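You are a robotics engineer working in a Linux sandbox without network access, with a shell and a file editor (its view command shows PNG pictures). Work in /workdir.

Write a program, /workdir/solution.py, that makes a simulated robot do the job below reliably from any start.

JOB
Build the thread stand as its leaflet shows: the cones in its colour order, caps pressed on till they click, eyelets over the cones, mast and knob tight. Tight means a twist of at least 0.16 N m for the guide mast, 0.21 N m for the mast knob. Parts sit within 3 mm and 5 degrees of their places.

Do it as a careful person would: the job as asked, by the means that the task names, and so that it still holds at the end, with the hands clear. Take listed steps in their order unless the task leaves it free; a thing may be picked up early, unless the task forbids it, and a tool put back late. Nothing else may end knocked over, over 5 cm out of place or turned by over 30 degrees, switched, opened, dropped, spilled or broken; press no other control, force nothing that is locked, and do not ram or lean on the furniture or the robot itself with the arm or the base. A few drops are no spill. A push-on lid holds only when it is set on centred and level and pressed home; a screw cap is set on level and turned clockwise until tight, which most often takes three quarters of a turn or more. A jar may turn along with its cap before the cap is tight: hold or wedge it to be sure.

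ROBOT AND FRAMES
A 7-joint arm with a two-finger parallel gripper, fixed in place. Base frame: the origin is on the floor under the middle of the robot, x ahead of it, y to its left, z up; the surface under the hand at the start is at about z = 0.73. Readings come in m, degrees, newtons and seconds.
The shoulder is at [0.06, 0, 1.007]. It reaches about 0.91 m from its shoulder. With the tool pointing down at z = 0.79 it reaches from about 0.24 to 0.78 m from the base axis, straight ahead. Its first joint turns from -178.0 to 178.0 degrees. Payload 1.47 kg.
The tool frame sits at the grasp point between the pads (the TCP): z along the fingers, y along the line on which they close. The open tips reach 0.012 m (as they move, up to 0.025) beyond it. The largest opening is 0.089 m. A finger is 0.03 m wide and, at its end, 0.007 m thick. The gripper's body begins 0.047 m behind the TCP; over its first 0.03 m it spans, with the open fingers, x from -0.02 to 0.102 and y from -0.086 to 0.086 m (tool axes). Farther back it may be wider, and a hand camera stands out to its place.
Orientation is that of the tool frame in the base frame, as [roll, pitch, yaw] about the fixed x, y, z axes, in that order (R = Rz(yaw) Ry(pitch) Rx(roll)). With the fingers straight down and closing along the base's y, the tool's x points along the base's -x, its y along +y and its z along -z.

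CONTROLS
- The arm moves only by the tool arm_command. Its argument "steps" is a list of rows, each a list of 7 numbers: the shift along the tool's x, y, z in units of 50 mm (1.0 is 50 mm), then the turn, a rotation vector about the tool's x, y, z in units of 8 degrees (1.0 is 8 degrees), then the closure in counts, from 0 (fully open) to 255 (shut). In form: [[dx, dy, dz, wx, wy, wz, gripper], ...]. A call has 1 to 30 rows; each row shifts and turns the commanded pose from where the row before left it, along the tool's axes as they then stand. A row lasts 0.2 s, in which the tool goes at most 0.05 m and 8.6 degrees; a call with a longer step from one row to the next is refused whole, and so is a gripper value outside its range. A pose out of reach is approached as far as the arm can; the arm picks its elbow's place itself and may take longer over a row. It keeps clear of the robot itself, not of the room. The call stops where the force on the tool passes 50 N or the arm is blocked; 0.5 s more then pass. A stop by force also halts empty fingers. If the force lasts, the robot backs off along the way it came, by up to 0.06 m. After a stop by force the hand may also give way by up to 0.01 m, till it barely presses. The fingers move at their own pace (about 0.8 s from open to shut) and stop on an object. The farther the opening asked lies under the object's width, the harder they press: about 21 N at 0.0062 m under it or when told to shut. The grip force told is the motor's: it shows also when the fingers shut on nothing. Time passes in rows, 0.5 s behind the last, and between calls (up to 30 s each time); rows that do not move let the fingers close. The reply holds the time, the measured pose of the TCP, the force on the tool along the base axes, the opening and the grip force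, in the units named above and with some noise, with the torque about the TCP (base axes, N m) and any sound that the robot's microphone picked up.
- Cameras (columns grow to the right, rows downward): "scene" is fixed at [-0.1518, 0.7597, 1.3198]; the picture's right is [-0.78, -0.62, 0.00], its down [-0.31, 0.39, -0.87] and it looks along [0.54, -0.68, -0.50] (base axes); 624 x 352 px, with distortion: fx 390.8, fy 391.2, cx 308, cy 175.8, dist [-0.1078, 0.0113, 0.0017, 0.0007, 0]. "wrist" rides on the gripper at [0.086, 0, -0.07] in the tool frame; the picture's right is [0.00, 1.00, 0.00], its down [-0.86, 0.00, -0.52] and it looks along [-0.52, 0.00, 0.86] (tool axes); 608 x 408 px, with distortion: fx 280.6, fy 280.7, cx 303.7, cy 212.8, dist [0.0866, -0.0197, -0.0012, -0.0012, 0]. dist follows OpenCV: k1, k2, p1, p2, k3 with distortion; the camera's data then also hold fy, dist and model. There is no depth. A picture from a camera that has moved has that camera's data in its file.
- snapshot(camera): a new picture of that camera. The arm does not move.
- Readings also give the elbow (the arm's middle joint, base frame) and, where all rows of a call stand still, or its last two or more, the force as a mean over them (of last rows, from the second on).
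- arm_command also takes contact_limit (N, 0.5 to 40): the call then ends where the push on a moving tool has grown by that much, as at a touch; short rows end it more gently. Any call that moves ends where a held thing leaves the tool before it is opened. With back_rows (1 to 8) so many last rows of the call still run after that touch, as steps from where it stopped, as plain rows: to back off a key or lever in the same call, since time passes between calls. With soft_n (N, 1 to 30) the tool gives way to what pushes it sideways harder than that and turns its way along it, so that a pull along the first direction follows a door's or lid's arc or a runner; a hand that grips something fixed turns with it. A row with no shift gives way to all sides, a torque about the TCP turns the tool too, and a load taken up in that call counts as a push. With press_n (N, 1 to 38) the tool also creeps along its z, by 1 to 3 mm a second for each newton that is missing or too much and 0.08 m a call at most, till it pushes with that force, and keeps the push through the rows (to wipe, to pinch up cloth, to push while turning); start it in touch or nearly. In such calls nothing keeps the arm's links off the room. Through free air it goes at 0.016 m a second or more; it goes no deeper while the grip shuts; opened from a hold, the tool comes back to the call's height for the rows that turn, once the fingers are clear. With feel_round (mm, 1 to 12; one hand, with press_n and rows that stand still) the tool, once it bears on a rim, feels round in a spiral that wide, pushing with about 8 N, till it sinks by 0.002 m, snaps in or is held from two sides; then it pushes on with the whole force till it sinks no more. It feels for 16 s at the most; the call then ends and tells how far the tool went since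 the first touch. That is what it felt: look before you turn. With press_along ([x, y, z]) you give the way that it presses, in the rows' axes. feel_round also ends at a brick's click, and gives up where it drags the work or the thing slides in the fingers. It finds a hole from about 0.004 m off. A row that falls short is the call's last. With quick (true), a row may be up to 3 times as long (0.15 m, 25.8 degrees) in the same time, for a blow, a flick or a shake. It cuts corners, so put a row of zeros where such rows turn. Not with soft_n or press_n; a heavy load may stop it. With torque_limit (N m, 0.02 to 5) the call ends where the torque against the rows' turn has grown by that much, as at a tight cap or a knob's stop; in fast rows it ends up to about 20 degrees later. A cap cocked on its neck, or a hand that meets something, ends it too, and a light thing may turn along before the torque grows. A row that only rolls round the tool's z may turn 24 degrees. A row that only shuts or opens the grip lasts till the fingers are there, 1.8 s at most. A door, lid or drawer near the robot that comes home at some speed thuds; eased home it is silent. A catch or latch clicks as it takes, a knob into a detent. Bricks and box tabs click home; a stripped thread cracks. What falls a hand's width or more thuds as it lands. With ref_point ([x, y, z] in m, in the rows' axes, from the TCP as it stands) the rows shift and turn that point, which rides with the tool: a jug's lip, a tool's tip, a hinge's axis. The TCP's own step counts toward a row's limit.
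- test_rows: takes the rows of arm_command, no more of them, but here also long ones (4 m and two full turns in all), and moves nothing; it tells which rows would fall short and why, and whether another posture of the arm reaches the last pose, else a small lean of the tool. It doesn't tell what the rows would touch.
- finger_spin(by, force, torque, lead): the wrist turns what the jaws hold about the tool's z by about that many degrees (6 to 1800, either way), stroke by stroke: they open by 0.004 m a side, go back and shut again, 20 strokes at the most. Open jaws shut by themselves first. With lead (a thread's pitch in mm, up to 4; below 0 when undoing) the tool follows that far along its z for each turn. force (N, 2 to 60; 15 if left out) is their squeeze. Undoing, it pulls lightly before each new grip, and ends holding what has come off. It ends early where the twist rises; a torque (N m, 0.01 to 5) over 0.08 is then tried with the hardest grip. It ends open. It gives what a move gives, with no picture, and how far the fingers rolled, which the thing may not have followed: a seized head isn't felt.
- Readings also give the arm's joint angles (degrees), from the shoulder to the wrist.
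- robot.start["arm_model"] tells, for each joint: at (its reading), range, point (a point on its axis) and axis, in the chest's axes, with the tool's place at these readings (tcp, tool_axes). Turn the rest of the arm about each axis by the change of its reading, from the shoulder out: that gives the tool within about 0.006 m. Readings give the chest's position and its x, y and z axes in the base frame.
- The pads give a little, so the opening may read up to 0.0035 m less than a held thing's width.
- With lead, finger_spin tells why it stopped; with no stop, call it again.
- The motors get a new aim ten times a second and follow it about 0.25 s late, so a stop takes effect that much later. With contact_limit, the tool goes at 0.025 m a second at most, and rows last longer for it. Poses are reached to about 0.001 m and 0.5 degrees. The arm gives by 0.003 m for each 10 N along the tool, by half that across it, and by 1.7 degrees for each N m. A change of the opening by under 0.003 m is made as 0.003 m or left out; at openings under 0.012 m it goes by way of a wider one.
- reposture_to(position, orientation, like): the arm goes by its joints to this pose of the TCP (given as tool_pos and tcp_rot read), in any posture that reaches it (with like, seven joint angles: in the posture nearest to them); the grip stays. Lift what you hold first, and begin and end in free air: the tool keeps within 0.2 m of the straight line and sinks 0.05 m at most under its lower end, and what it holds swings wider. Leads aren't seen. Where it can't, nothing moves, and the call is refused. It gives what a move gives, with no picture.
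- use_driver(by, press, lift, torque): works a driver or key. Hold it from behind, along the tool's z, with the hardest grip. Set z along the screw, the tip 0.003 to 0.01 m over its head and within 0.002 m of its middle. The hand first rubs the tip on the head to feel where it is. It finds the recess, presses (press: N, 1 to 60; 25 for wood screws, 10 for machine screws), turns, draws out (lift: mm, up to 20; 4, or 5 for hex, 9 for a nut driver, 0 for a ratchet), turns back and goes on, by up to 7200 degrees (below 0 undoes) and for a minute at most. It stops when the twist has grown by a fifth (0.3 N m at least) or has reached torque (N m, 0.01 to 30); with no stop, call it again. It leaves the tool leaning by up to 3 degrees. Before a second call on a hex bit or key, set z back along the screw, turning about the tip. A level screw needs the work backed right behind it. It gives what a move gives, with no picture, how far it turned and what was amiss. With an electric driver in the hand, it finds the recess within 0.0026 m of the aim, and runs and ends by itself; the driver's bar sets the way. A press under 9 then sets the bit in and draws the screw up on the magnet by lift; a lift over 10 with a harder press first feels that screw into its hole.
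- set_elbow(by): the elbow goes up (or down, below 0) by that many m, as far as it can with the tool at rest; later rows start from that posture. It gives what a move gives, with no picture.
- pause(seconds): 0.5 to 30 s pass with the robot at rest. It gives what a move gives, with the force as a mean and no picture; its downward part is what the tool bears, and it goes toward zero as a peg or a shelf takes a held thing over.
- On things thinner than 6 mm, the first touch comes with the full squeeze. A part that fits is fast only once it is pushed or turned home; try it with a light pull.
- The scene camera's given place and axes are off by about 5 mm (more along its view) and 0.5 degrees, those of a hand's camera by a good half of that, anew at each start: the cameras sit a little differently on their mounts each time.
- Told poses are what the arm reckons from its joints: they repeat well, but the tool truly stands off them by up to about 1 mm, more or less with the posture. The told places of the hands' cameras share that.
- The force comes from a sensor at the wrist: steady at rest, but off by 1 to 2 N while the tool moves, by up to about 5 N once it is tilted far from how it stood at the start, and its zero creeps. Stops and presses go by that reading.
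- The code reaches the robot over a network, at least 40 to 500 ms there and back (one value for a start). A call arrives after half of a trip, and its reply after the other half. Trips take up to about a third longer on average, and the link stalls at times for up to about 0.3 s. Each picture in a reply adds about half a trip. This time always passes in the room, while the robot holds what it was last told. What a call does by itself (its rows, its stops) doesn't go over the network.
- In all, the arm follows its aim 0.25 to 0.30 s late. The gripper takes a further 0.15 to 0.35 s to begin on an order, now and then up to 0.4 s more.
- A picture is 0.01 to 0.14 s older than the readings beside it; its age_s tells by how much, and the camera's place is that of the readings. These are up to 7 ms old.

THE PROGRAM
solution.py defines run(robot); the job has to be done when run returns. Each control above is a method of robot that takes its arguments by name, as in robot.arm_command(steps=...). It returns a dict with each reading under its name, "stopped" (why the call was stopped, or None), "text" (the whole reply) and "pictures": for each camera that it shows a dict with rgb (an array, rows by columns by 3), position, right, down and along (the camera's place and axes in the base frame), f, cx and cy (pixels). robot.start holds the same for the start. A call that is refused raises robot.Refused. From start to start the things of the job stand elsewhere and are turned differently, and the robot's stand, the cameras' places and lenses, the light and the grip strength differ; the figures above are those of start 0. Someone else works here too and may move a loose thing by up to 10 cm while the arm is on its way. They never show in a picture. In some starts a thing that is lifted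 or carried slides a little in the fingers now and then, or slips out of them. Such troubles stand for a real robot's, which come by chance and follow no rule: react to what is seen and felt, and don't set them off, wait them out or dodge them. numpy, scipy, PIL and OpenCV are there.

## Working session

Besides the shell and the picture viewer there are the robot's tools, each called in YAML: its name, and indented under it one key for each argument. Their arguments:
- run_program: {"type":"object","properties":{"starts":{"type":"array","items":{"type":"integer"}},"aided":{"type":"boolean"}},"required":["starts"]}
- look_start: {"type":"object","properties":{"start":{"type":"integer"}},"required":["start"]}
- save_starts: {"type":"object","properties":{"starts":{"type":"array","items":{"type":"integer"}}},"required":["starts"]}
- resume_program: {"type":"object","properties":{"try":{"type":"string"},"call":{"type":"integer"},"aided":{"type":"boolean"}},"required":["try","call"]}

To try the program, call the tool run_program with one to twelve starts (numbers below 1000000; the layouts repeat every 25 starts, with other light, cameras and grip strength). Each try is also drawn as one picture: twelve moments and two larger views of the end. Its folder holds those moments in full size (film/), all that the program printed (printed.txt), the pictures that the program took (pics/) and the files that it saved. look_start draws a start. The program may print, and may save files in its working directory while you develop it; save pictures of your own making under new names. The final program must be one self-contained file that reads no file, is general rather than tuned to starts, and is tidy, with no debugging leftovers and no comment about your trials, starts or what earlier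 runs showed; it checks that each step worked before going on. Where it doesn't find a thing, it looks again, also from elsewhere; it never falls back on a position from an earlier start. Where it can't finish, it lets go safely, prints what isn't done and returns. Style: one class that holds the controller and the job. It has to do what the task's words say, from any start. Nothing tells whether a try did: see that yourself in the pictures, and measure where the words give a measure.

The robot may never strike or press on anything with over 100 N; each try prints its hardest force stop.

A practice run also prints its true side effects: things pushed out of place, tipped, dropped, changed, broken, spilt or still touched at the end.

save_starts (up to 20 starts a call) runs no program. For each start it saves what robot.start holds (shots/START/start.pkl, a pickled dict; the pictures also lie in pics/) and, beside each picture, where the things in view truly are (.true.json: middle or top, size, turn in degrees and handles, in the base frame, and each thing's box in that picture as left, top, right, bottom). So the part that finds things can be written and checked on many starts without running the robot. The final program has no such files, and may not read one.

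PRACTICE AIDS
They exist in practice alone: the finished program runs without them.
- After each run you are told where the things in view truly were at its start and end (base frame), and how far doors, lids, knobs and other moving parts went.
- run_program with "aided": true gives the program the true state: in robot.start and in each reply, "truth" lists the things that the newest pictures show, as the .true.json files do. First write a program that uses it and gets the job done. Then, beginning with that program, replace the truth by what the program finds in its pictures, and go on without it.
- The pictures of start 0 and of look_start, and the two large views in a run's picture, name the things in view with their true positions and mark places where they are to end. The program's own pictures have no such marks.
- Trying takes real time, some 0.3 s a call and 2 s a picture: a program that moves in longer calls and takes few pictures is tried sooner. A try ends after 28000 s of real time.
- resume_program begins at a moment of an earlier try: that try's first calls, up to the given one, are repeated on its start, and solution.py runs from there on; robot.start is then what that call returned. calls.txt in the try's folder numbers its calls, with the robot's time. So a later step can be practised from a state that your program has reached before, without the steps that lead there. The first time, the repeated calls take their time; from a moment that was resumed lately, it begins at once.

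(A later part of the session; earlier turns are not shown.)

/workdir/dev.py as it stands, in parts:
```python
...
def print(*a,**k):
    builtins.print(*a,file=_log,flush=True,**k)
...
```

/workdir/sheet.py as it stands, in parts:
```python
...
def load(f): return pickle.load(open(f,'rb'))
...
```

```bash
cd /workdir && cat solution.py; cat sheet.py; ls runs runs/009_start5 runs/009_start25; python3 -c "
import pickle
d=pickle.load(open('shots/0/start.pkl','rb'))
print(d.keys())
for k,v in d.items():
    if k not in ('pictures',): print(k, v)
print({k:(v if k!='rgb' else v.shape) for k,v in d['pictures']['wrist'].items()})
"
```

```text
import sys; sys.path.insert(0,'/workdir')
from dev import *
def run(robot):
    c=C(robot)
    g=[t for t in robot.start['truth'] if t['name']=='thread guide'][0]
    if not (g['yaw']==-90 and abs(g['centre'][1]-0.05)<0.001 and abs(g['centre'][0]-0.358)<0.002): return survey(c,robot,g)
    st=int(os.getcwd().split('start')[-1])
    c.r=robot.reposture_to(position=[0.45,0.2,1.03],orientation=[180,0,150],like=[24,0,0,100,0,80,-126]); c.p,c.R=pose(c.r)
    {25:A,75:A,100:G,125:B}[st](c,robot)
def survey(c,robot,g):
    a=g['yaw']+90; Q=Rot.from_euler('z',a,degrees=True).as_matrix(); o=np.array([*g['centre'][:2],0])
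    L=lambda x,y,z: o+Q@np.array([x,y,0])/1000+[0,0,z/1000]
    p=L(60,0,1080); az=np.degrees(np.arctan2(p[1],p[0]-0.06))
    c.r=robot.reposture_to(position=p.tolist(),orientation=[180,0,a+90],like=[az,0,0,100,0,80,-90]); c.p,c.R=pose(c.r); c.show('rep')
    c.snap('a')
    c.move(L(80,-150,1080),down(a-90,10)); c.snap('s')
    c.move(L(150,-300,1080),down(a-180,15)); c.snap('s')
    c.move(L(150,0,1080),down(a-180,15)); c.snap('s')
    c.move(L(150,300,1080),down(a-180,15)); c.snap('s')
    c.move(L(80,180,1080),down(a-270,10)); c.snap('s')
    c.move(L(110,-20,1000),down(a-300,0)); c.snap('c')
    c.move(L(120,0,880),down(a-300,-20)); c.snap('c')
    c.move(L(130,0,880),down(a-180,25)); c.snap('c')
    c.move(L(120,0,880),down(a-70,-20)); c.snap('c')
    c.move(L(120,0,950),down(a-40,0),tag='x'); c.snap('c')
    T=[t for t in robot.start['truth'] if ('seat' in t['name'] or 'cap' in t['name']) and t['tilt']>5][:2]
    for t in T:
        p=np.array(t['centre']); az=np.degrees(np.arctan2(p[1],p[0]-0.06)); r=np.hypot(p[1],p[0]-0.06)
        c.path([([c.p[0],c.p[1],1.03],None)]); c.move([*(p[:2]*0.9),1.03],down(az-60))
        c.move([*(p[:2]*0.9),0.92]); c.snap('t')
        c.move([*(p[:2]*0.95),0.92],down(az-170,-0+20),tag='t'); c.snap('t')
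        c.move([*(p[:2]*0.9),1.03],down(az-60))
def servo(c,xy,z,R):
    for k in range(4):
        p,Rm=pose(c.r); e=np.array(xy)-(p+Rm@c.tip)[:2]
        print('err',f(e,1000))
        if np.linalg.norm(e)<0.0004: break
        c.move(c.p+[*e,0])
def A(c,robot):
    H=np.array([0.4975,0.0504+0.114]); R=down(-50); big=int(os.getcwd().split('start')[-1])==75
    c.g=cnt(30)
    c.via([0.565,-0.151,0.875],down(-80),1.0); c.grip(255,'grip'); p,Rm=pose(c.r); c.tip=Rm.T@(np.array([0.565,-0.1508,0.739])-p); c.tip[1]=0
    c.z(0.925); c.move([*H,0.925],R); c.z(0.905); servo(c,H+[0,0.0025*big],0.905,R); c.snap('pinheld')
    c.z(0.890,step=0.003,contact_limit=3,tag='try')
    if c.p[2]>0.897: c.cmd([[0]*6]*2,'feel',press_n=8,feel_round=4)
    c.z(0.865,step=0.003,contact_limit=4,tag='deep')
    c.cmd([[0]*6]*6,'press',press_n=12); c.cmd([[0]*6]*6,'press',press_n=24); c.snap('pinin')
    c.z(c.p[2]+0.014,step=0.002,tag='pull')
    c.z(0.865,step=0.003,contact_limit=15,tag='deep')
    c.grip(cnt(30)); c.z(0.93,tag='up'); c.snap('pinin')
    c.g=cnt(50)
    c.via([0.470,-0.175,0.769],down(-80),0.93); c.grip(255,'grip'); p,Rm=pose(c.r); c.tip=Rm.T@(np.array([0.47,-0.175,0.739])-p); c.tip[1]=0
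    c.via([*H,0.922],R,0.935); servo(c,H+[0,0.0015*big],0,R); c.snap('seatheld')
    c.z(0.905,step=0.002,contact_limit=3,tag='try')
    if c.p[2]>0.908: c.cmd([[0]*6]*2,'feel',press_n=8,feel_round=4)
    c.z(0.83,step=0.005,contact_limit=3,tag='deep')
    c.z(c.p[2]+0.003); c.grip(cnt(45),'drop'); c.snap('seatdown')
    c.z(0.93); c.snap('seatdown')
    c.g=cnt(65)
    c.via([0.478,0.330,0.835],down(-10),0.93); c.grip(255,'grip')
    c.via([H[0],H[1]+0.002*big,1.0],R,1.0); c.snap('coneheld')
    c.z(0.85,step=0.005,contact_limit=3,tag='deep'); c.snap('coneon')
    c.grip(cnt(55),'drop'); c.z(0.93); c.snap('coneon')
    c.g=cnt(45)
    c.via([0.403,0.414,0.766],down(-10),0.93); c.grip(255,'grip'); p,Rm=pose(c.r); c.tip=Rm.T@(np.array([0.403,0.414,0.739])-p); c.tip[1]=0
    c.via([*H,0.918],R,0.93); servo(c,H+[0,0.0015*big],0,R); c.snap('capheld')
    c.z(0.89,step=0.002,contact_limit=3,tag='try'); c.snap('capon')
    if big: c.cmd([[0]*6]*2,'feel',press_n=8,feel_round=4)
    for F in (8,14,20,28): c.cmd([[0]*6]*6,'press %d'%F,press_n=F)
    c.snap('capon'); c.grip(cnt(45),'drop'); c.z(0.93); c.snap('capon')
def G(c,robot):
    sc=robot.start['pictures']['scene']; cp=np.array(sc['position']); al=np.array(sc['along'])
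    p=cp+al*0.45; p[2]=max(p[2]-0.08,1.0); print('cam',cp,p)
    yaw=np.degrees(np.arctan2(al[1],al[0]))
    c.move(p,down(yaw+10),tag='x')
    c.move(p,down(yaw),tag='x')
    for w in (89,55,28,0): c.grip(cnt(w)); c.snap('g%d'%w,'scene')
    c.move(p,down(yaw-90),tag='x'); c.snap('side','scene'); c.grip(0); c.snap('side','scene')
    c.move([0.45,0.2,1.0],down(-70))
    rng=np.random.default_rng(0); D=[]
    for k in range(40):
        d=rng.normal(size=3)*[0.001,0.003,0.01,0.0005][k%4]; c.cmd2=None
        rows=c.rows(c.p+d,c.R); c.r=robot.arm_command(steps=rows); c.p=c.p+d
        D.append((c.p.copy(),c.r['tool_pos'],c.r['tcp_rot'],c.r['joint angles']))
    pickle.dump(D,open('acc.pk','wb'))
    print(robot.test_rows(steps=[[0,4,0,0,0,0,0],[0,0,0,0,0,-20,0],[20,0,0,0,0,0,0]]))
def B(c,robot):
    S=np.array([0.5575,0.0504])
    c.g=cnt(45)
    c.via([0.5645,0.25,0.912],down(-30),1.0); c.grip(255,'grip'); p,Rm=pose(c.r); c.tip=Rm.T@(np.array([0.5645,0.25,0.739])-p); c.tip[1]=0
    c.path([([0.5645,0.25,0.965],None),([*S,0.965],down(-25)),([*S,0.954],None)]); servo(c,S,0,0)
    c.z(0.935,step=0.002,contact_limit=3,tag='try')
    if c.p[2]>0.945: c.cmd([[0]*6]*2,'feel',press_n=8,feel_round=4)
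    c.move([*S,c.p[2]])
    def spin(w):
        for k in range(9):
            c.cmd([[0,0,0.083/50,0,0,3]]*12,'turn',torque_limit=0.12)
            if c.r['stopped']: break
            if w>38: c.snap('turn')
            c.cmd([[0]*6+[cnt(w)]]+[[0,0,0,0,0,0,cnt(w)]]*3+[[0,0,0,0,0,-3,cnt(w)]]*12); c.move([*S,c.p[2]],down(-25)) if 0 else None; c.grip(255)
    spin(36)
    c.r=robot.finger_spin(by=360,force=20,torque=0.25,lead=1.25); c.p,c.R=pose(c.r); c.show('spin'); c.g=cnt(40)
    c.z(1.01); c.snap('mast')
    c.move([0.351,0.05,1.01],down(180)); c.g=cnt(32); c.z(0.84); c.snap('guide')
    c.z(0.79); c.z(0.771,step=0.004,contact_limit=4,tag='t'); c.z(c.p[2]+0.001); c.grip(255,'grip'); c.snap('guide'); p,Rm=pose(c.r); c.tip=Rm.T@(np.array([0.3855,0.05,0.751])-p); c.tip[1]=0
    c.z(1.01,tag='lift'); c.snap('guideheld')
    c.move([S[0]-0.0345,S[1],1.01]); c.z(1.0); servo(c,S,0,0); c.snap('guideheld')
    c.z(0.95,step=0.002,contact_limit=4,tag='try'); c.snap('guideon')
    if c.p[2]>0.966: c.cmd([[0]*6]*3,'feel',press_n=10,feel_round=3)
    c.grip(cnt(32),'drop'); c.z(1.02); c.snap('guideon')
    c.move([0.45,-0.1,1.02],down(-110))
    c.g=cnt(48)
    c.via([0.3664,-0.3987,0.757],down(-100),1.02); c.grip(255,'grip'); p,Rm=pose(c.r); c.tip=Rm.T@(np.array([0.3664,-0.3987,0.73])-p); c.tip[1]=0
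    c.via([*S,1.003],down(-25),1.02); servo(c,S,0,0); c.snap('knobheld')
    c.z(0.97,step=0.002,contact_limit=3,tag='try'); c.snap('knobon')
    spin(40); c.snap('pre')
    for T in (0.3,0.45,0.7,1.0):
        c.r=robot.finger_spin(by=200,force=20,torque=T,lead=1.25); c.p,c.R=pose(c.r); c.show('spin %s'%T); c.g=cnt(44); c.snap('spun')
    c.z(1.04); c.snap('end'); c.snap('end','scene')
import sys,glob,pickle,cv2,numpy as np
def load(f): return pickle.load(open(f,'rb'))
def sheet(ims,cols,out,scale=1,names=None):
    h=max(i.shape[0] for i in ims); w=max(i.shape[1] for i in ims)
    rows=(len(ims)+cols-1)//cols
    S=np.zeros((rows*h,cols*w,3),np.uint8)
    for k,i in enumerate(ims):
        i=np.ascontiguousarray(i).copy()
        if names: cv2.putText(i,str(names[k]),(3,12),0,0.45,(255,255,0),1)
        S[k//cols*h:k//cols*h+i.shape[0],k%cols*w:k%cols*w+i.shape[1]]=i
    if scale!=1: S=cv2.resize(S,None,fx=scale,fy=scale,interpolation=cv2.INTER_CUBIC if scale>1 else cv2.INTER_AREA)
    cv2.imwrite(out,S[...,::-1])
if __name__=='__main__':
    d=sys.argv[1]; idx=eval(sys.argv[2]); cols=int(sys.argv[3]); sc=float(sys.argv[4])
    crop=eval(sys.argv[5]) if len(sys.argv)>5 else None
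    fs=[glob.glob(f'{d}/s{i:03d}_*.pkl')[0] for i in idx]
    ims=[load(f)['pic']['rgb'] for f in fs]
    if crop: ims=[i[crop[1]:crop[3],crop[0]:crop[2]] for i in ims]
    sheet(ims,cols,'v/a.png',sc,[f.split('/')[-1][:-4] for f in fs])
runs:
002_start1
004_start0
005_start0
006_start0
007_start0
007_start25
008_start25
008_start50
009_start100
009_start11
009_start12
009_start125
009_start17
009_start18
009_start20
009_start22
009_start25
009_start5
009_start75
009_start8

runs/009_start25:
calls.txt
film
film.png
log.txt
pics
printed.txt
s000_pinheld.pkl
s001_pinin.pkl
s002_pinin.pkl
s003_seatheld.pkl
s004_seatdown.pkl
s005_seatdown.pkl
s006_coneheld.pkl
s007_coneon.pkl
s008_coneon.pkl
s009_capheld.pkl
s010_capon.pkl
s011_capon.pkl
s012_capon.pkl
solution.py

runs/009_start5:
calls.txt
film
film.png
log.txt
pics
printed.txt
s000_a.pkl
s001_s.pkl
s002_s.pkl
s003_s.pkl
s004_s.pkl
s005_s.pkl
s006_c.pkl
s007_c.pkl
s008_c.pkl
s009_c.pkl
s010_c.pkl
s011_t.pkl
s012_t.pkl
s013_t.pkl
s014_t.pkl
solution.py
dict_keys(['stopped', 'text', 't', 'tool_pos', 'tcp_rot', 'contact_force', 'torque', 'opening', 'grip_force', 'joint angles', 'elbow', 'chest position', 'chest axes', 'pictures', 'arm_model'])
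stopped None
text t: 0.0
tool_pos: [0.3983, 0.3559, 1.0608]
tcp_rot: [-180.0, 0.0, -179.9]
contact_force: [0.0, 0.0, 0.0]
torque: [0.0, 0.0, 0.0]
opening: 0.0889
grip_force: 0.0
joint angles: [45.0, 2.2, 1.5, 98.9, -0.1, 78.8, -133.6]
elbow: [0.104, 0.0458, 1.2979]
chest position: [-0.0001, -0.0001, 1.0071]
chest axes: [[1.0, 0.0, 0.0], [0.0, 1.0, 0.0], [0.0, 0.0, 1.0]]
t 0.0
tool_pos [0.3983, 0.3559, 1.0608]
tcp_rot [-180.0, 0.0, -179.9]
contact_force [0.0, 0.0, 0.0]
torque [0.0, 0.0, 0.0]
opening 0.0889
grip_force 0.0
joint angles [45.0, 2.2, 1.5, 98.9, -0.1, 78.8, -133.6]
elbow [0.104, 0.0458, 1.2979]
chest position [-0.0001, -0.0001, 1.0071]
chest axes [[1.0, 0.0, 0.0], [0.0, 1.0, 0.0], [0.0, 0.0, 1.0]]
arm_model {'at': [44.99, 2.24, 1.49, 98.9, -0.07, 78.83, -133.61], 'range': [[-175.0, 175.0], [-116.0, 118.0], [-175.0, 175.0], [-3.0, 181.0], [-175.0, 175.0], [-95.0, 178.0], [-175.0, 175.0]], 'point': [[0.06, 0.0, 0.0], [0.06, 0.0, 0.0], [0.0681, 0.0081, 0.2928], [0.1042, 0.0461, 0.2907], [0.3459, 0.3007, 0.3006], [0.3459, 0.3007, 0.3006], [0.3983, 0.3558, 0.2036]], 'axis': [[0.0, 0.0, 1.0], [-0.707, 0.7072, 0.0], [0.0277, 0.0276, 0.9992], [-0.7252, 0.6886, 0.001], [0.6755, 0.7116, -0.1932], [-0.7253, 0.6884, -0.0002], [0.0005, 0.0003, -1.0]], 'slides': [False, False, False, False, False, False, False], 'tcp': [0.3984, 0.3559, 0.0538], 'tool_axes': [[-1.0, -0.0018, -0.0005], [-0.0018, 1.0, 0.0003], [0.0005, 0.0003, -1.0]]}
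{'position': array([0.3125, 0.3553, 1.1312]), 'right': array([-3.3e-03,  1.0e+00,  9.0e-04]), 'down': array([0.8562, 0.0023, 0.5168]), 'along': array([ 0.5168,  0.0025, -0.8562]), 'f': 280.6, 'cx': 303.7, 'cy': 212.8, 'fy': 280.7, 'dist': array([ 0.0866, -0.0197, -0.0012, -0.0012,  0.    ]), 'model': 'radial', 'age_s': 0.076, 'rgb': (408, 608, 3)}
```

View /workdir/start0/pics/000_scene.png

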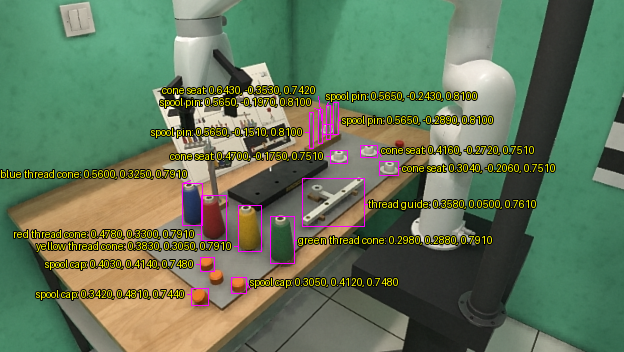

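View /workdir/start0/pics/000_wrist.png

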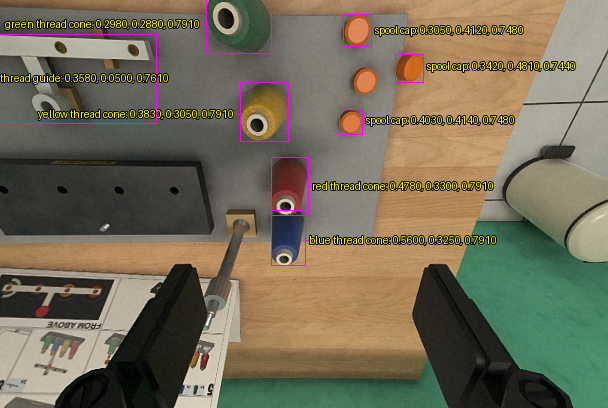

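```bash
cd /workdir && cut -c1-230 runs/009_start25/log.txt; echo; cut -c1-230 runs/009_start75/log.txt | head -60
```

```text
resync -1.0 -1.4 0.6
grip t11/13 p 563.4 -151.4 875.5 r -180.0 0.1 99.8 F 0.7 -0.1 -0.2 Tz 0.0 o11.5/28 J3/7 -21 -122 mean force: [0.36, -0.02, -0.12]
resync 0.8 1.2 -0.9
err -0.3 -1.1
err -0.5 0.2
err -0.4 0.1
err 1.1 -0.4
try t20/33 p 498.3 164.9 900.1 r -179.7 0.1 129.9 F 0.0 0.0 -0.3 Tz 0.01 o11.5/28 J3/7 -1 -109 stopped in row 4: the force on the tool changed by as much as was aske
feel t38/106 p 498.6 165.6 879.0 r -179.8 0.4 129.9 F -1.6 -2.4 8.4 Tz -0.02 o12.0/27 J3/7 -0 -109 mean force: [-1.62, -1.26, 6.79] the tool went since the first touch: [0.0, 0.0008, -0.0015]
deep t40/111 p 498.1 165.8 879.1 r -179.7 0.5 129.9 F 0.3 -1.2 0.3 Tz 0.0 o12.0/28 J3/7 0 -108 stopped in row 3: the force on the tool changed by as much as was aske
press t41/116 p 499.0 165.9 878.9 r -179.8 0.3 129.9 F -1.9 -2.6 10.6 Tz -0.01 o12.0/28 J3/7 0 -109 mean force: [-1.84, -2.48, 9.94]
press t43/121 p 500.3 166.4 878.0 r -179.7 0.2 129.9 F -4.9 -3.6 23.2 Tz 0.02 o12.5/28 J3/7 0 -109 mean force: [-4.7, -3.42, 21.5]
resync -2.5 -1.2 -6.8
pull t45/129 p 497.8 165.2 878.2 r -179.9 0.1 129.9 F 0.2 -0.7 0.5 Tz 0.0 o12.0/28 J3/7 0 -109
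deep t47/135 p 498.6 165.7 878.1 r -179.5 0.0 129.9 F -0.2 -0.6 0.5 Tz 0.0 o12.0/28 J3/7 0 -109 stopped in row 5: the force on the tool changed by as much as was aske
up t49/140 p 497.2 165.8 929.1 r 179.9 0.1 129.9 F 0.0 0.0 -0.3 Tz -0.01 o29.6/0 J3/7 1 -109
resync 0.2 -0.2 -1.5
grip t55/151 p 469.6 -174.0 767.8 r 179.9 -0.2 99.8 F 0.9 0.4 2.2 Tz -0.02 o32.3/28 J3/7 -18 -131 mean force: [0.37, 0.35, 1.49]
resync -0.5 1.7 0.8
err -0.4 -1.1
err -0.2 1.1
err 0.6 -0.0
err -0.3 -0.6
try t64/165 p 496.8 164.1 904.7 r 179.5 -0.1 130.0 F 0.3 0.3 -0.5 Tz 0.0 o32.3/28 J3/7 2 -110
deep t68/176 p 497.3 164.8 839.3 r 179.5 -0.2 130.0 F -0.3 -0.2 1.1 Tz 0.0 o32.3/28 J3/7 3 -109 stopped in row 16: the force on the tool changed by as much as was ask
drop t70/180 p 497.1 164.5 842.2 r 179.7 -0.2 130.0 F 0.2 0.1 -0.1 Tz -0.01 o44.5/0 J3/7 3 -109 mean force: [0.13, 0.07, -0.18]
grip t76/190 p 478.8 329.7 835.5 r 179.7 0.1 169.9 F 0.2 -0.1 -0.2 Tz -0.01 o40.3/28 J3/7 13 -127 mean force: [0.12, 0.03, -0.03]
deep t86/206 p 498.3 163.5 864.6 r 179.7 0.1 129.9 F 0.0 -0.1 0.4 Tz -0.01 o40.3/28 J3/7 6 -109 stopped in row 1: the force on the tool changed by as much as was aske
drop t88/208 p 498.3 163.5 864.5 r 179.8 0.1 129.9 F 0.3 0.0 -0.1 Tz -0.01 o54.7/0 J3/7 6 -109 mean force: [0.19, 0.12, 0.1]
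resync -0.5 -1.8 -0.7
resync 1.2 2.0 1.0
grip t94/215 p 404.6 415.9 767.3 r 179.7 0.4 169.8 F 0.1 0.1 0.3 Tz -0.02 o27.5/28 J3/7 19 -109 mean force: [0.14, 0.13, 0.22]
resync -0.5 -1.8 -0.5
err 1.3 0.6
err -0.4 -0.7
err 0.3 -0.0
try t100/226 p 498.4 163.4 903.6 r 179.9 0.1 129.8 F 0.3 0.1 0.7 Tz 0.0 o27.5/28 J3/7 8 -109 stopped in row 9: the force on the tool changed by as much as was aske
press 8 t102/232 p 499.6 163.5 903.3 r 179.5 0.2 129.8 F -0.1 0.0 7.6 Tz 0.0 o27.5/28 J3/7 8 -109 mean force: [-0.1, -0.03, 6.69]
press 14 t104/237 p 501.3 164.8 902.8 r 179.0 0.1 129.8 F 0.0 -0.2 13.0 Tz -0.02 o27.5/28 J3/7 8 -109 mean force: [-0.5, -0.15, 12.34]
press 20 t106/241 p 502.3 165.5 901.6 r 178.9 0.2 129.8 F -1.2 -0.5 20.4 Tz 0.0 o27.5/28 J3/7 8 -109 mean force: [-1.07, -0.4, 18.46] heard: snap
press 28 t108/246 p 502.8 165.3 896.4 r 179.0 0.3 129.8 F -1.7 -1.2 24.0 Tz 0.02 o27.5/28 J3/7 8 -109 mean force: [-1.77, -1.04, 24.36]
drop t110/252 p 502.4 164.8 896.7 r 179.3 0.2 129.8 F 0.3 0.1 -0.1 Tz 0.0 o45.6/0 J3/7 8 -109 mean force: [-0.02, -0.08, 0.16]
resync -4.3 -1.4 -9.4

grip t7/9 p 564.9 -150.5 874.8 r 179.8 0.0 100.0 F -0.4 0.1 0.0 Tz 0.0 o11.6/28 J3/7 -20 -122 mean force: [-0.41, 0.13, 0.04]
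err -0.2 2.0
err -0.4 -0.5
err -0.4 -0.3
err 0.6 0.3
try t17/27 p 497.2 166.5 899.6 r 179.7 -0.2 129.9 F 0.2 0.3 0.5 Tz -0.01 o11.6/28 J3/7 -1 -109 stopped in row 4: the force on the tool changed by as much as was aske
feel t34/98 p 497.8 166.8 898.5 r 179.5 0.4 130.5 F -1.1 -1.0 7.8 Tz 0.01 o11.6/28 J3/7 -0 -109 mean force: [-0.42, -0.41, 7.44] the tool went since the first touch: [-0.0002, 0.0, -0.0013]
deep t35/102 p 497.6 166.4 898.5 r 179.8 0.1 130.0 F -0.1 -0.4 0.3 Tz 0.0 o11.6/28 J3/7 -0 -109 stopped in row 3: the force on the tool changed by as much as was aske
press t37/110 p 497.9 167.0 898.3 r 179.7 0.2 129.7 F -1.3 -0.7 11.1 Tz 0.01 o11.6/28 J3/7 -0 -109 mean force: [-1.56, -1.13, 9.87]
press t39/116 p 499.1 166.5 890.2 r 179.7 0.5 129.5 F -1.9 -3.1 17.8 Tz 0.03 o12.0/28 J3/7 -0 -108 mean force: [-2.08, -2.76, 17.64]
resync -2.9 0.0 -6.7
pull t41/126 p 496.2 166.5 892.2 r 179.7 0.1 129.6 F -0.3 -0.2 -0.2 Tz 0.0 o11.6/27 J3/7 0 -109
deep t43/131 p 497.3 167.3 890.1 r 179.7 0.1 129.5 F 0.3 -0.3 0.5 Tz 0.0 o11.6/28 J3/7 0 -109 stopped in row 6: the force on the tool changed by as much as was aske
up t45/138 p 495.8 166.2 929.6 r 179.6 0.2 129.5 F -0.1 0.2 -0.2 Tz 0.0 o29.6/0 J3/7 0 -109
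resync 1.0 0.3 -2.1
grip t51/150 p 471.4 -174.6 768.6 r -180.0 -0.3 100.3 F 0.1 -0.7 3.4 Tz -0.01 o32.0/27 J3/7 -18 -132 mean force: [0.11, -0.29, 2.51]
resync -0.9 -0.2 1.4
err 0.9 1.7
err -0.2 -0.0
try t58/162 p 497.6 165.6 905.7 r 179.9 -0.6 130.3 F 0.1 -0.2 0.1 Tz 0.0 o32.0/28 J3/7 2 -110
deep t62/167 p 497.5 166.4 830.5 r 179.9 -0.6 130.3 F 0.1 0.2 -0.1 Tz 0.0 o32.0/27 J3/7 3 -110
drop t64/170 p 497.2 166.0 833.6 r 179.9 -0.6 130.3 F -0.1 0.0 -0.3 Tz 0.0 o45.2/0 J3/7 3 -110 mean force: [-0.08, -0.09, -0.31]
resync -0.6 0.8 1.6
grip t70/181 p 477.0 330.4 836.2 r 179.9 -0.4 170.3 F -0.1 -0.3 -0.1 Tz 0.0 o40.4/28 J3/7 9 -129 mean force: [-0.17, -0.15, 0.06]
resync 1.5 -1.9 -1.9
deep t80/199 p 498.1 166.0 865.3 r 179.9 -0.6 130.4 F -0.4 -0.1 0.0 Tz -0.01 o40.4/28 J3/7 3 -110 stopped in row 29: the force on the tool changed by as much as was ask
drop t81/204 p 498.2 166.0 865.3 r 179.9 -0.6 130.4 F 0.3 0.2 -0.5 Tz -0.01 o54.8/0 J3/7 3 -110 mean force: [-0.25, -0.06, -0.34]
resync -1.9 0.9 3.1
grip t89/216 p 400.9 415.7 768.8 r 179.9 -0.4 170.2 F 0.1 -0.7 2.1 Tz 0.0 o27.6/27 J3/7 14 -112 mean force: [-0.15, -0.17, 0.18]
resync 1.4 -0.2 -2.9
err -3.0 3.5
err 0.1 -0.1
try t95/229 p 495.9 168.4 901.7 r -180.0 -0.4 130.3 F 0.1 -0.1 0.0 Tz 0.0 o27.6/27 J3/7 5 -109 stopped in row 10: the force on the tool changed by as much as was ask
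feel t113/285 p 496.1 168.6 901.2 r 179.4 -0.2 130.0 F 1.0 -0.3 6.8 Tz 0.0 o27.6/28 J3/7 6 -109 mean force: [-0.46, 0.0, 7.56] the tool went since the first touch: [-0.0005, -0.0003, -0.0004]
press 8 t114/292 p 495.6 168.8 901.2 r 179.4 -0.2 130.0 F 0.8 0.0 7.1 Tz 0.01 o27.6/28 J3/7 6 -109 mean force: [0.65, -0.38, 7.76]
press 14 t116/298 p 497.2 168.4 900.9 r 179.4 -0.1 130.0 F -1.2 -1.5 13.3 Tz 0.0 o27.6/28 J3/7 6 -109 mean force: [-0.93, -1.54, 12.76]
press 20 t118/305 p 497.6 168.6 900.7 r 179.2 0.1 130.0 F -2.7 -2.1 19.5 Tz -0.01 o27.6/27 J3/7 6 -109 mean force: [-2.74, -1.89, 18.59]
press 28 t120/312 p 498.0 169.0 894.8 r 179.1 0.2 130.0 F -4.1 -2.2 23.7 Tz 0.0 o27.2/28 J3/7 6 -109 mean force: [-4.16, -2.43, 23.52]
drop t122/318 p 498.3 169.0 894.8 r 179.0 0.2 130.0 F 0.0 0.3 -0.5 Tz 0.0 o45.2/0 J3/7 6 -109 mean force: [0.0, 0.23, -0.42]
resync -3.9 -0.1 -9.6
```

```bash
cd /workdir && cut -c1-200 runs/008_start25/log.txt | head -70; echo; cut -c1-200 runs/008_start50/log.txt | head -70; echo; cut -c1-200 runs/009_start125/log.txt | head -12; ls runs/004_start0
```

```text
repost t6/7 p 450.1 200.0 1029.8 r 180.0 -0.1 150.2 F 0.0 0.2 -0.1 Tz 0.01 o88.8/0 J3/7 5 -124
resync -1.0 -1.4 0.6
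pin t10/12 p 564.0 -152.4 875.6 r -179.8 0.1 99.8 F 0.1 0.0 0.0 Tz -0.01 o29.6/0 J3/7 -21 -122
grip t11/16 p 563.4 -151.4 875.5 r -180.0 0.1 99.8 F 0.7 -0.1 -0.2 Tz 0.0 o11.5/28 J3/7 -21 -122 mean force: [0.36, -0.02, -0.12]
lift t13/21 p 563.7 -152.0 930.0 r -179.8 0.1 99.8 F 0.1 0.2 -0.6 Tz 0.0 o11.5/27 J3/7 -21 -120
off 3 t16/29 p 498.3 168.6 906.0 r 180.0 0.0 129.7 F 0.1 0.1 -0.5 Tz 0.0 o11.5/28 J3/7 -1 -109
try t17/34 p 498.4 168.7 900.6 r 180.0 0.0 129.7 F -0.1 -0.1 0.2 Tz 0.01 o11.5/28 J3/7 -1 -109 stopped in row 5: the force on the tool changed by as much as was aske
off 2 t18/37 p 498.2 167.1 905.3 r 180.0 0.0 129.7 F -0.1 0.1 -0.8 Tz -0.01 o11.5/28 J3/7 -1 -109
try t20/42 p 498.5 167.4 900.4 r 180.0 0.0 129.7 F 0.1 0.1 0.3 Tz -0.01 o11.5/28 J3/7 -1 -109 stopped in row 6: the force on the tool changed by as much as was aske
off 1.2 t20/44 p 498.7 166.2 906.1 r 180.0 0.0 129.7 F -0.1 0.2 -0.5 Tz 0.0 o11.5/28 J3/7 -1 -109
try t22/48 p 498.6 166.3 900.5 r 180.0 0.0 129.7 F 0.1 0.2 0.1 Tz 0.0 o11.5/28 J3/7 -1 -109 stopped in row 5: the force on the tool changed by as much as was aske
resync 1.3 0.7 -0.4
off 0 t23/50 p 498.8 165.1 905.6 r 180.0 0.0 129.7 F 0.0 0.2 -0.7 Tz 0.0 o11.5/28 J3/7 -1 -109
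try t24/56 p 498.7 165.7 900.5 r 180.0 0.0 129.7 F 0.1 0.0 0.3 Tz -0.01 o11.5/29 J3/7 -1 -109 stopped in row 5: the force on the tool changed by as much as was aske
deep t26/60 p 498.2 165.4 900.5 r -179.9 0.0 129.7 F 0.0 0.1 0.4 Tz 0.0 o11.5/28 J3/7 -1 -109 stopped in row 2: the force on the tool changed by as much as was aske
press t28/70 p 501.0 166.1 900.1 r 180.0 0.1 129.7 F -2.3 -1.5 15.9 Tz 0.0 o12.0/28 J3/7 -1 -109 mean force: [-2.09, -1.25, 13.24]
press t30/80 p 501.9 164.5 891.6 r 180.0 0.3 129.6 F -2.4 -3.1 20.5 Tz 0.0 o12.0/28 J3/7 -1 -109 mean force: [-2.18, -3.0, 19.76]
resync -4.1 0.9 -7.0
pull t32/89 p 497.8 165.4 894.5 r 180.0 0.3 129.6 F 0.2 0.2 -0.7 Tz -0.01 o11.5/27 J3/7 -0 -109
deep t34/95 p 499.1 165.9 891.6 r 180.0 0.4 129.6 F 0.3 -0.3 0.9 Tz -0.02 o11.5/28 J3/7 -0 -108 stopped in row 6: the force on the tool changed by as much as was aske
resync 1.5 -0.5 -1.6
seat t40/108 p 471.5 -175.5 766.4 r -179.8 -0.1 100.2 F 0.1 0.2 -0.5 Tz 0.0 o54.7/0 J3/7 -19 -131
grip t42/117 p 470.9 -174.9 767.6 r -180.0 0.0 100.2 F 0.1 0.1 2.4 Tz 0.0 o32.3/27 J3/7 -19 -131 mean force: [-0.04, 0.19, 1.82]
resync -1.1 0.2 1.4
off 3 t46/128 p 497.7 167.0 925.1 r 179.9 -0.3 130.3 F 0.1 -0.1 -0.2 Tz -0.01 o32.3/28 J3/7 2 -110
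try t49/133 p 497.1 167.0 904.9 r 179.9 -0.3 130.3 F 0.1 0.0 -0.3 Tz 0.0 o32.3/28 J3/7 2 -110
deep t53/143 p 497.7 168.0 830.9 r 179.9 -0.3 130.3 F 0.4 0.2 -0.2 Tz -0.01 o32.3/28 J3/7 2 -109
drop t55/147 p 497.6 167.7 833.0 r 179.9 -0.3 130.3 F 0.1 0.0 -0.3 Tz -0.01 o45.6/0 J3/7 2 -109 mean force: [0.23, 0.08, -0.26]
resync -0.5 0.5 2.3
cone t60/153 p 477.5 330.5 837.3 r 179.9 -0.2 170.2 F 0.4 0.0 0.2 Tz -0.01 o65.6/0 J3/7 9 -129
grip t62/160 p 477.2 330.2 836.9 r 179.9 -0.2 170.2 F 0.2 0.3 -0.1 Tz 0.0 o40.0/28 J3/7 9 -129 mean force: [0.18, 0.23, -0.22]
try t67/172 p 498.4 164.0 959.6 r -179.9 -0.4 130.2 F 0.0 0.0 -1.0 Tz 0.0 o40.0/28 J3/7 2 -110
deep t72/181 p 498.7 164.1 894.4 r -179.9 -0.4 130.2 F 0.1 0.2 0.1 Tz -0.01 o40.0/28 J3/7 2 -110 stopped in row 19: the force on the tool changed by as much as was ask
drop t73/188 p 498.7 164.1 894.4 r -179.9 -0.4 130.2 F 0.1 0.1 0.0 Tz -0.01 o55.7/0 J3/7 2 -110 mean force: [0.08, 0.19, -0.11]
resync -0.1 0.1 1.9
cap t77/195 p 402.9 414.1 767.9 r 179.9 -0.1 170.1 F 0.3 0.6 0.1 Tz 0.0 o44.8/0 J3/7 14 -112
grip t79/200 p 402.0 413.9 767.3 r 179.9 -0.1 170.1 F 0.3 0.3 0.2 Tz 0.01 o27.5/28 J3/7 14 -112 mean force: [0.29, 0.27, -0.01]
resync 0.8 -0.9 -1.7
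off 2.5 t83/210 p 497.7 167.7 920.1 r 179.9 0.1 130.5 F 0.5 0.1 -0.1 Tz 0.01 o27.5/28 J3/7 5 -109
try t86/215 p 497.5 167.3 895.3 r 180.0 0.0 130.4 F 0.3 -0.2 0.0 Tz -0.01 o27.5/28 J3/7 5 -109
off 1.2 t87/217 p 497.4 165.7 920.2 r 179.9 0.0 130.4 F 0.1 0.0 -0.1 Tz 0.0 o27.5/28 J3/7 5 -110
try t90/222 p 497.7 166.2 895.6 r 180.0 0.0 130.4 F 0.0 0.2 0.1 Tz 0.0 o27.5/27 J3/7 5 -109
off 0 t91/223 p 497.5 164.6 920.9 r 179.9 0.1 130.4 F 0.1 0.2 0.0 Tz 0.0 o27.5/28 J3/7 5 -110
try t94/229 p 497.7 164.6 895.7 r 180.0 0.0 130.4 F 0.1 0.1 0.2 Tz 0.01 o27.5/27 J3/7 5 -109
press 8 t96/234 p 497.8 165.0 876.0 r 179.9 0.0 130.4 F 0.2 0.0 0.0 Tz -0.02 o27.5/27 J3/7 5 -109 mean force: [0.34, 0.2, -0.05]
press 14 t98/238 p 497.0 164.9 840.9 r 179.9 0.0 130.5 F 0.1 0.0 0.0 Tz 0.0 o27.5/28 J3/7 5 -109 mean force: [0.46, 0.12, -0.09]
press 20 t99/243 p 500.0 167.2 821.9 r 179.6 -0.1 130.1 F -1.3 0.4 14.5 Tz 0.01 o27.5/28 J3/7 5 -108 mean force: [-0.88, 0.14, 7.73]
press 28 t101/250 p 502.4 169.0 808.9 r 179.1 0.1 130.2 F -2.3 1.7 24.2 Tz -0.01 o27.2/28 J3/7 5 -108 mean force: [-1.44, 1.02, 18.67]
drop t104/259 p 502.8 169.1 810.3 r 179.0 0.1 130.2 F 0.1 0.1 0.0 Tz 0.0 o44.5/0 J3/7 5 -108 mean force: [0.12, 0.0, 1.03]
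resync -3.4 -3.3 -7.7

repost t2/3 p 450.2 199.9 1029.8 r -179.8 0.2 150.1 F -0.2 0.3 -0.1 Tz 0.01 o88.7/0 J3/7 0 -123
grip t7/12 p 564.2 250.9 912.5 r 179.8 -0.2 150.0 F -0.2 0.2 0.2 Tz 0.0 o26.0/28 J3/7 1 -124 mean force: [-0.11, 0.23, 0.18]
off 1.2 t10/19 p 556.5 51.7 953.8 r -180.0 -0.4 135.1 F -0.3 0.2 -1.1 Tz 0.0 o26.0/28 J3/7 -7 -130
try t12/25 p 556.7 50.8 942.6 r -179.9 -0.4 135.0 F -2.8 -1.0 -0.9 Tz -0.01 o26.0/28 J3/7 -7 -130 stopped in row 7: the force on the tool changed by as much as was aske
centre t13/29 p 556.7 50.8 942.6 r -179.9 -0.4 135.0 F -2.7 -0.9 -0.9 Tz -0.02 o26.0/28 J3/7 -7 -130
turn t16/43 p 556.5 49.6 941.6 r -180.0 0.2 -129.2 F -1.6 -3.4 0.8 Tz 0.02 o26.0/28 J3/7 -18 133
grip t23/59 p 557.2 50.0 941.4 r 179.9 0.3 134.7 F -2.0 -1.2 0.5 Tz -0.01 o25.7/28 J3/7 -1 -129 mean force: [-1.16, -0.73, 0.25]
turn t26/72 p 557.3 50.6 940.4 r -179.9 -0.1 -129.4 F -2.6 -1.5 1.0 Tz 0.02 o25.7/28 J3/7 -14 134
grip t32/85 p 557.2 50.4 940.3 r -179.6 0.0 134.9 F -2.0 -1.1 0.7 Tz 0.0 o25.1/28 J3/7 3 -128 mean force: [-0.95, -0.4, 0.6]
turn t35/99 p 557.0 50.3 939.3 r -180.0 0.0 -129.1 F -3.6 -1.4 0.8 Tz 0.02 o25.1/28 J3/7 -18 133
grip t42/113 p 557.6 49.7 939.2 r 179.9 0.1 134.7 F -0.5 -0.9 0.5 Tz 0.0 o25.1/28 J3/7 -1 -129 mean force: [-0.3, -0.35, 0.36]
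turn t45/127 p 557.7 50.9 938.3 r 179.8 -0.2 -129.0 F -1.0 1.4 0.4 Tz -0.03 o25.1/28 J3/7 -14 133
grip t51/140 p 557.1 50.0 938.2 r -179.9 0.1 134.8 F -0.9 -0.8 0.3 Tz 0.0 o26.0/28 J3/7 3 -129 mean force: [-0.49, -0.43, 0.27]
turn t55/159 p 557.2 50.3 937.3 r 179.8 0.1 -129.2 F -2.3 1.0 0.0 Tz 0.02 o26.0/28 J3/7 -17 133
grip t62/169 p 556.9 50.4 936.9 r -179.9 -0.3 134.7 F -1.1 -1.1 0.5 Tz -0.01 o26.0/28 J3/7 1 -129 mean force: [-0.39, -0.61, 0.31]
turn t63/178 p 558.6 51.2 936.5 r -180.0 0.0 27.5 F 3.2 -0.3 0.2 Tz -0.03 o25.1/28 J3/7 -4 -22 stopped in row 6: the torque grew by the amount asked; the commanded p
spin t76/210 p 559.0 50.2 936.5 r 179.9 0.0 -0.9 F -0.2 -0.1 0.2 Tz 0.0 o38.4/0 J3/7 -6 6 mean force: [-0.05, -0.16, 0.22] fingers rolled: 20.0 strokes: 2 stopped: the twist at the wrist rose to the t
 t86/226 p 352.8 50.3 775.3 r 179.9 -0.2 0.1 F -0.1 0.1 0.1 Tz 0.0 o32.5/0 J3/7 8 8 stopped in row 5: the force on the tool changed by as much as was aske
grip t87/231 p 352.9 50.3 775.7 r 180.0 -0.2 0.1 F -1.1 -0.4 2.4 Tz -0.01 o16.1/27 J3/7 8 8 mean force: [-0.26, 0.17, 1.07]
lift t89/237 p 352.3 50.9 923.0 r 179.9 -0.3 0.1 F -0.2 -0.1 0.0 Tz 0.01 o0.0/23 J3/7 6 7 stopped in row 4: the held thing left the tool; the commanded pose is 
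resync -0.7 1.2 1.0
try t97/246 p 524.3 51.6 951.0 r 179.9 -0.1 0.1 F -0.2 -0.4 0.2 Tz 0.0 o0.0/22 J3/7 5 6
drop t99/249 p 524.4 51.7 951.3 r 179.9 -0.2 0.1 F -0.2 -0.3 0.2 Tz 0.0 o31.9/0 J3/7 5 6 mean force: [-0.19, -0.39, 0.19]
resync 0.9 -0.8 0.9
grip t108/261 p 368.0 -399.6 758.1 r 179.6 0.1 80.1 F 0.0 -0.1 0.5 Tz 0.0 o30.1/28 J3/7 -26 -148 mean force: [0.07, -0.1, 0.51]
resync -1.8 1.0 -0.3
try t116/277 p 556.0 51.5 996.8 r 179.9 0.4 135.1 F -0.4 -0.2 1.2 Tz 0.0 o30.1/28 J3/7 -2 -129 stopped in row 6: the force on the tool changed by as much as was aske
turn t119/288 p 556.4 51.6 996.4 r -179.5 0.2 -128.5 F 2.0 1.2 1.5 Tz 0.0 o30.1/27 J3/7 -9 134
grip t126/301 p 557.8 49.6 995.8 r -179.8 -0.1 134.7 F -0.4 0.0 0.3 Tz -0.01 o29.5/28 J3/7 1 -129 mean force: [-0.34, -0.03, 0.33]
turn t129/314 p 557.7 50.6 994.9 r 179.8 -0.2 -129.4 F -2.0 1.3 0.6 Tz 0.03 o29.5/28 J3/7 -8 135
grip t136/327 p 556.7 50.1 994.3 r -179.8 0.0 135.2 F 0.2 0.1 0.6 Tz -0.02 o29.1/28 J3/7 3 -129 mean force: [0.04, -0.04, 0.49]
turn t139/340 p 556.8 50.2 993.4 r -179.9 0.0 -128.8 F 0.1 -0.1 0.4 Tz 0.01 o29.1/28 J3/7 -5 134
grip t145/354 p 557.5 50.2 993.7 r -179.9 0.0 134.6 F -2.3 -1.4 0.9 Tz 0.02 o29.1/28 J3/7 5 -128 mean force: [-1.22, -0.79, 0.61]
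turn t148/369 p 557.4 50.6 992.7 r 179.8 0.0 -129.2 F -0.6 -0.6 0.2 Tz 0.02 o29.1/28 J3/7 -4 134
grip t155/381 p 557.6 50.2 992.6 r -179.6 -0.2 134.7 F -0.5 -0.3 0.8 Tz 0.02 o29.5/28 J3/7 6 -128 mean force: [-0.5, -0.13, 0.57]
turn t158/393 p 557.2 50.4 991.5 r -179.9 -0.1 -129.3 F -0.7 0.3 0.3 Tz 0.03 o29.5/28 J3/7 -4 135
grip t165/406 p 557.8 49.8 991.8 r -179.9 -0.1 135.1 F -0.1 -2.0 0.1 Tz 0.0 o30.1/28 J3/7 6 -129 mean force: [-0.55, -0.84, 0.21]
turn t168/419 p 557.8 50.8 990.8 r -180.0 -0.1 -129.1 F -0.7 0.3 2.7 Tz 0.02 o30.1/28 J3/7 -3 135
grip t174/430 p 557.4 50.0 990.1 r -179.6 -0.2 134.7 F -0.4 0.2 0.0 Tz 0.01 o29.5/28 J3/7 7 -128 mean force: [-0.43, 0.22, -0.1]
turn t177/441 p 557.3 50.6 989.2 r 180.0 -0.2 -129.7 F -0.6 0.7 0.4 Tz 0.03 o29.5/28 J3/7 -3 135
grip t184/453 p 557.4 50.0 989.0 r -179.8 0.0 135.1 F -1.0 -0.5 0.2 Tz 0.0 o29.1/28 J3/7 7 -129 mean force: [-0.6, -0.24, 0.2]
turn t187/465 p 557.5 50.6 988.0 r 179.9 -0.1 -129.3 F -0.7 -0.2 0.1 Tz 0.03 o29.1/28 J3/7 -3 135
grip t194/477 p 557.6 50.3 988.0 r -179.6 -0.1 134.9 F -1.2 -0.7 0.7 Tz 0.01 o29.1/28 J3/7 7 -128 mean force: [-0.67, -0.26, 0.5]
turn t196/493 p 557.3 50.4 987.3 r 180.0 -0.1 -129.3 F -0.6 0.2 0.5 Tz 0.03 o29.1/28 J3/7 -3 135
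grip t203/508 p 557.3 49.9 987.0 r -179.9 -0.3 134.8 F -0.9 -0.1 0.6 Tz 0.02 o29.5/28 J3/7 7 -129 mean force: [-0.63, -0.06, 0.48]
spin t218/548 p 557.0 50.0 986.6 r -180.0 -0.2 144.8 F -0.1 0.4 0.0 Tz 0.01 o45.0/0 J3/7 8 -139 mean force: [-0.09, 0.38, 0.02] fingers rolled: 46.0 strokes: 2 stopped: the twist at the wrist rose to 

grip t6/7 p 564.5 249.9 911.9 r -179.9 0.1 150.1 F -0.1 0.1 0.2 Tz -0.01 o25.9/28 J3/7 1 -124 mean force: [-0.1, 0.13, 0.21]
 t7/12 p 565.7 204.9 966.4 r 179.8 0.4 150.2 F 3.2 -3.2 0.4 Tz 0.0 o0.0/22 J3/7 0 -128 stopped in row 5: the held thing left the tool; the commanded pose is 
err -9.2 -154.6
resync -5.7 161.3 -1.0
err 14.4 -7.8
err 1.5 1.0
resync -0.5 -1.8 -0.1
err -0.8 1.0
try t15/25 p 557.8 50.8 934.8 r 179.7 0.1 150.7 F 0.2 -0.2 0.1 Tz 0.0 o0.0/22 J3/7 -5 -146
turn t19/30 p 557.9 50.8 934.3 r -179.8 0.4 -137.4 F -0.3 -0.2 0.4 Tz 0.0 o0.0/22 J3/7 -19 141
turn t28/40 p 558.0 51.1 932.7 r -179.8 0.5 -137.5 F -0.3 0.3 -0.1 Tz 0.0 o0.0/22 J3/7 -19 141
turn t37/49 p 557.6 50.8 931.8 r -179.7 0.5 -137.4 F 0.0 0.0 -0.1 Tz 0.02 o0.0/23 J3/7 -25 140
calls.txt
film
film.png
pics
printed.txt
solution.py
```

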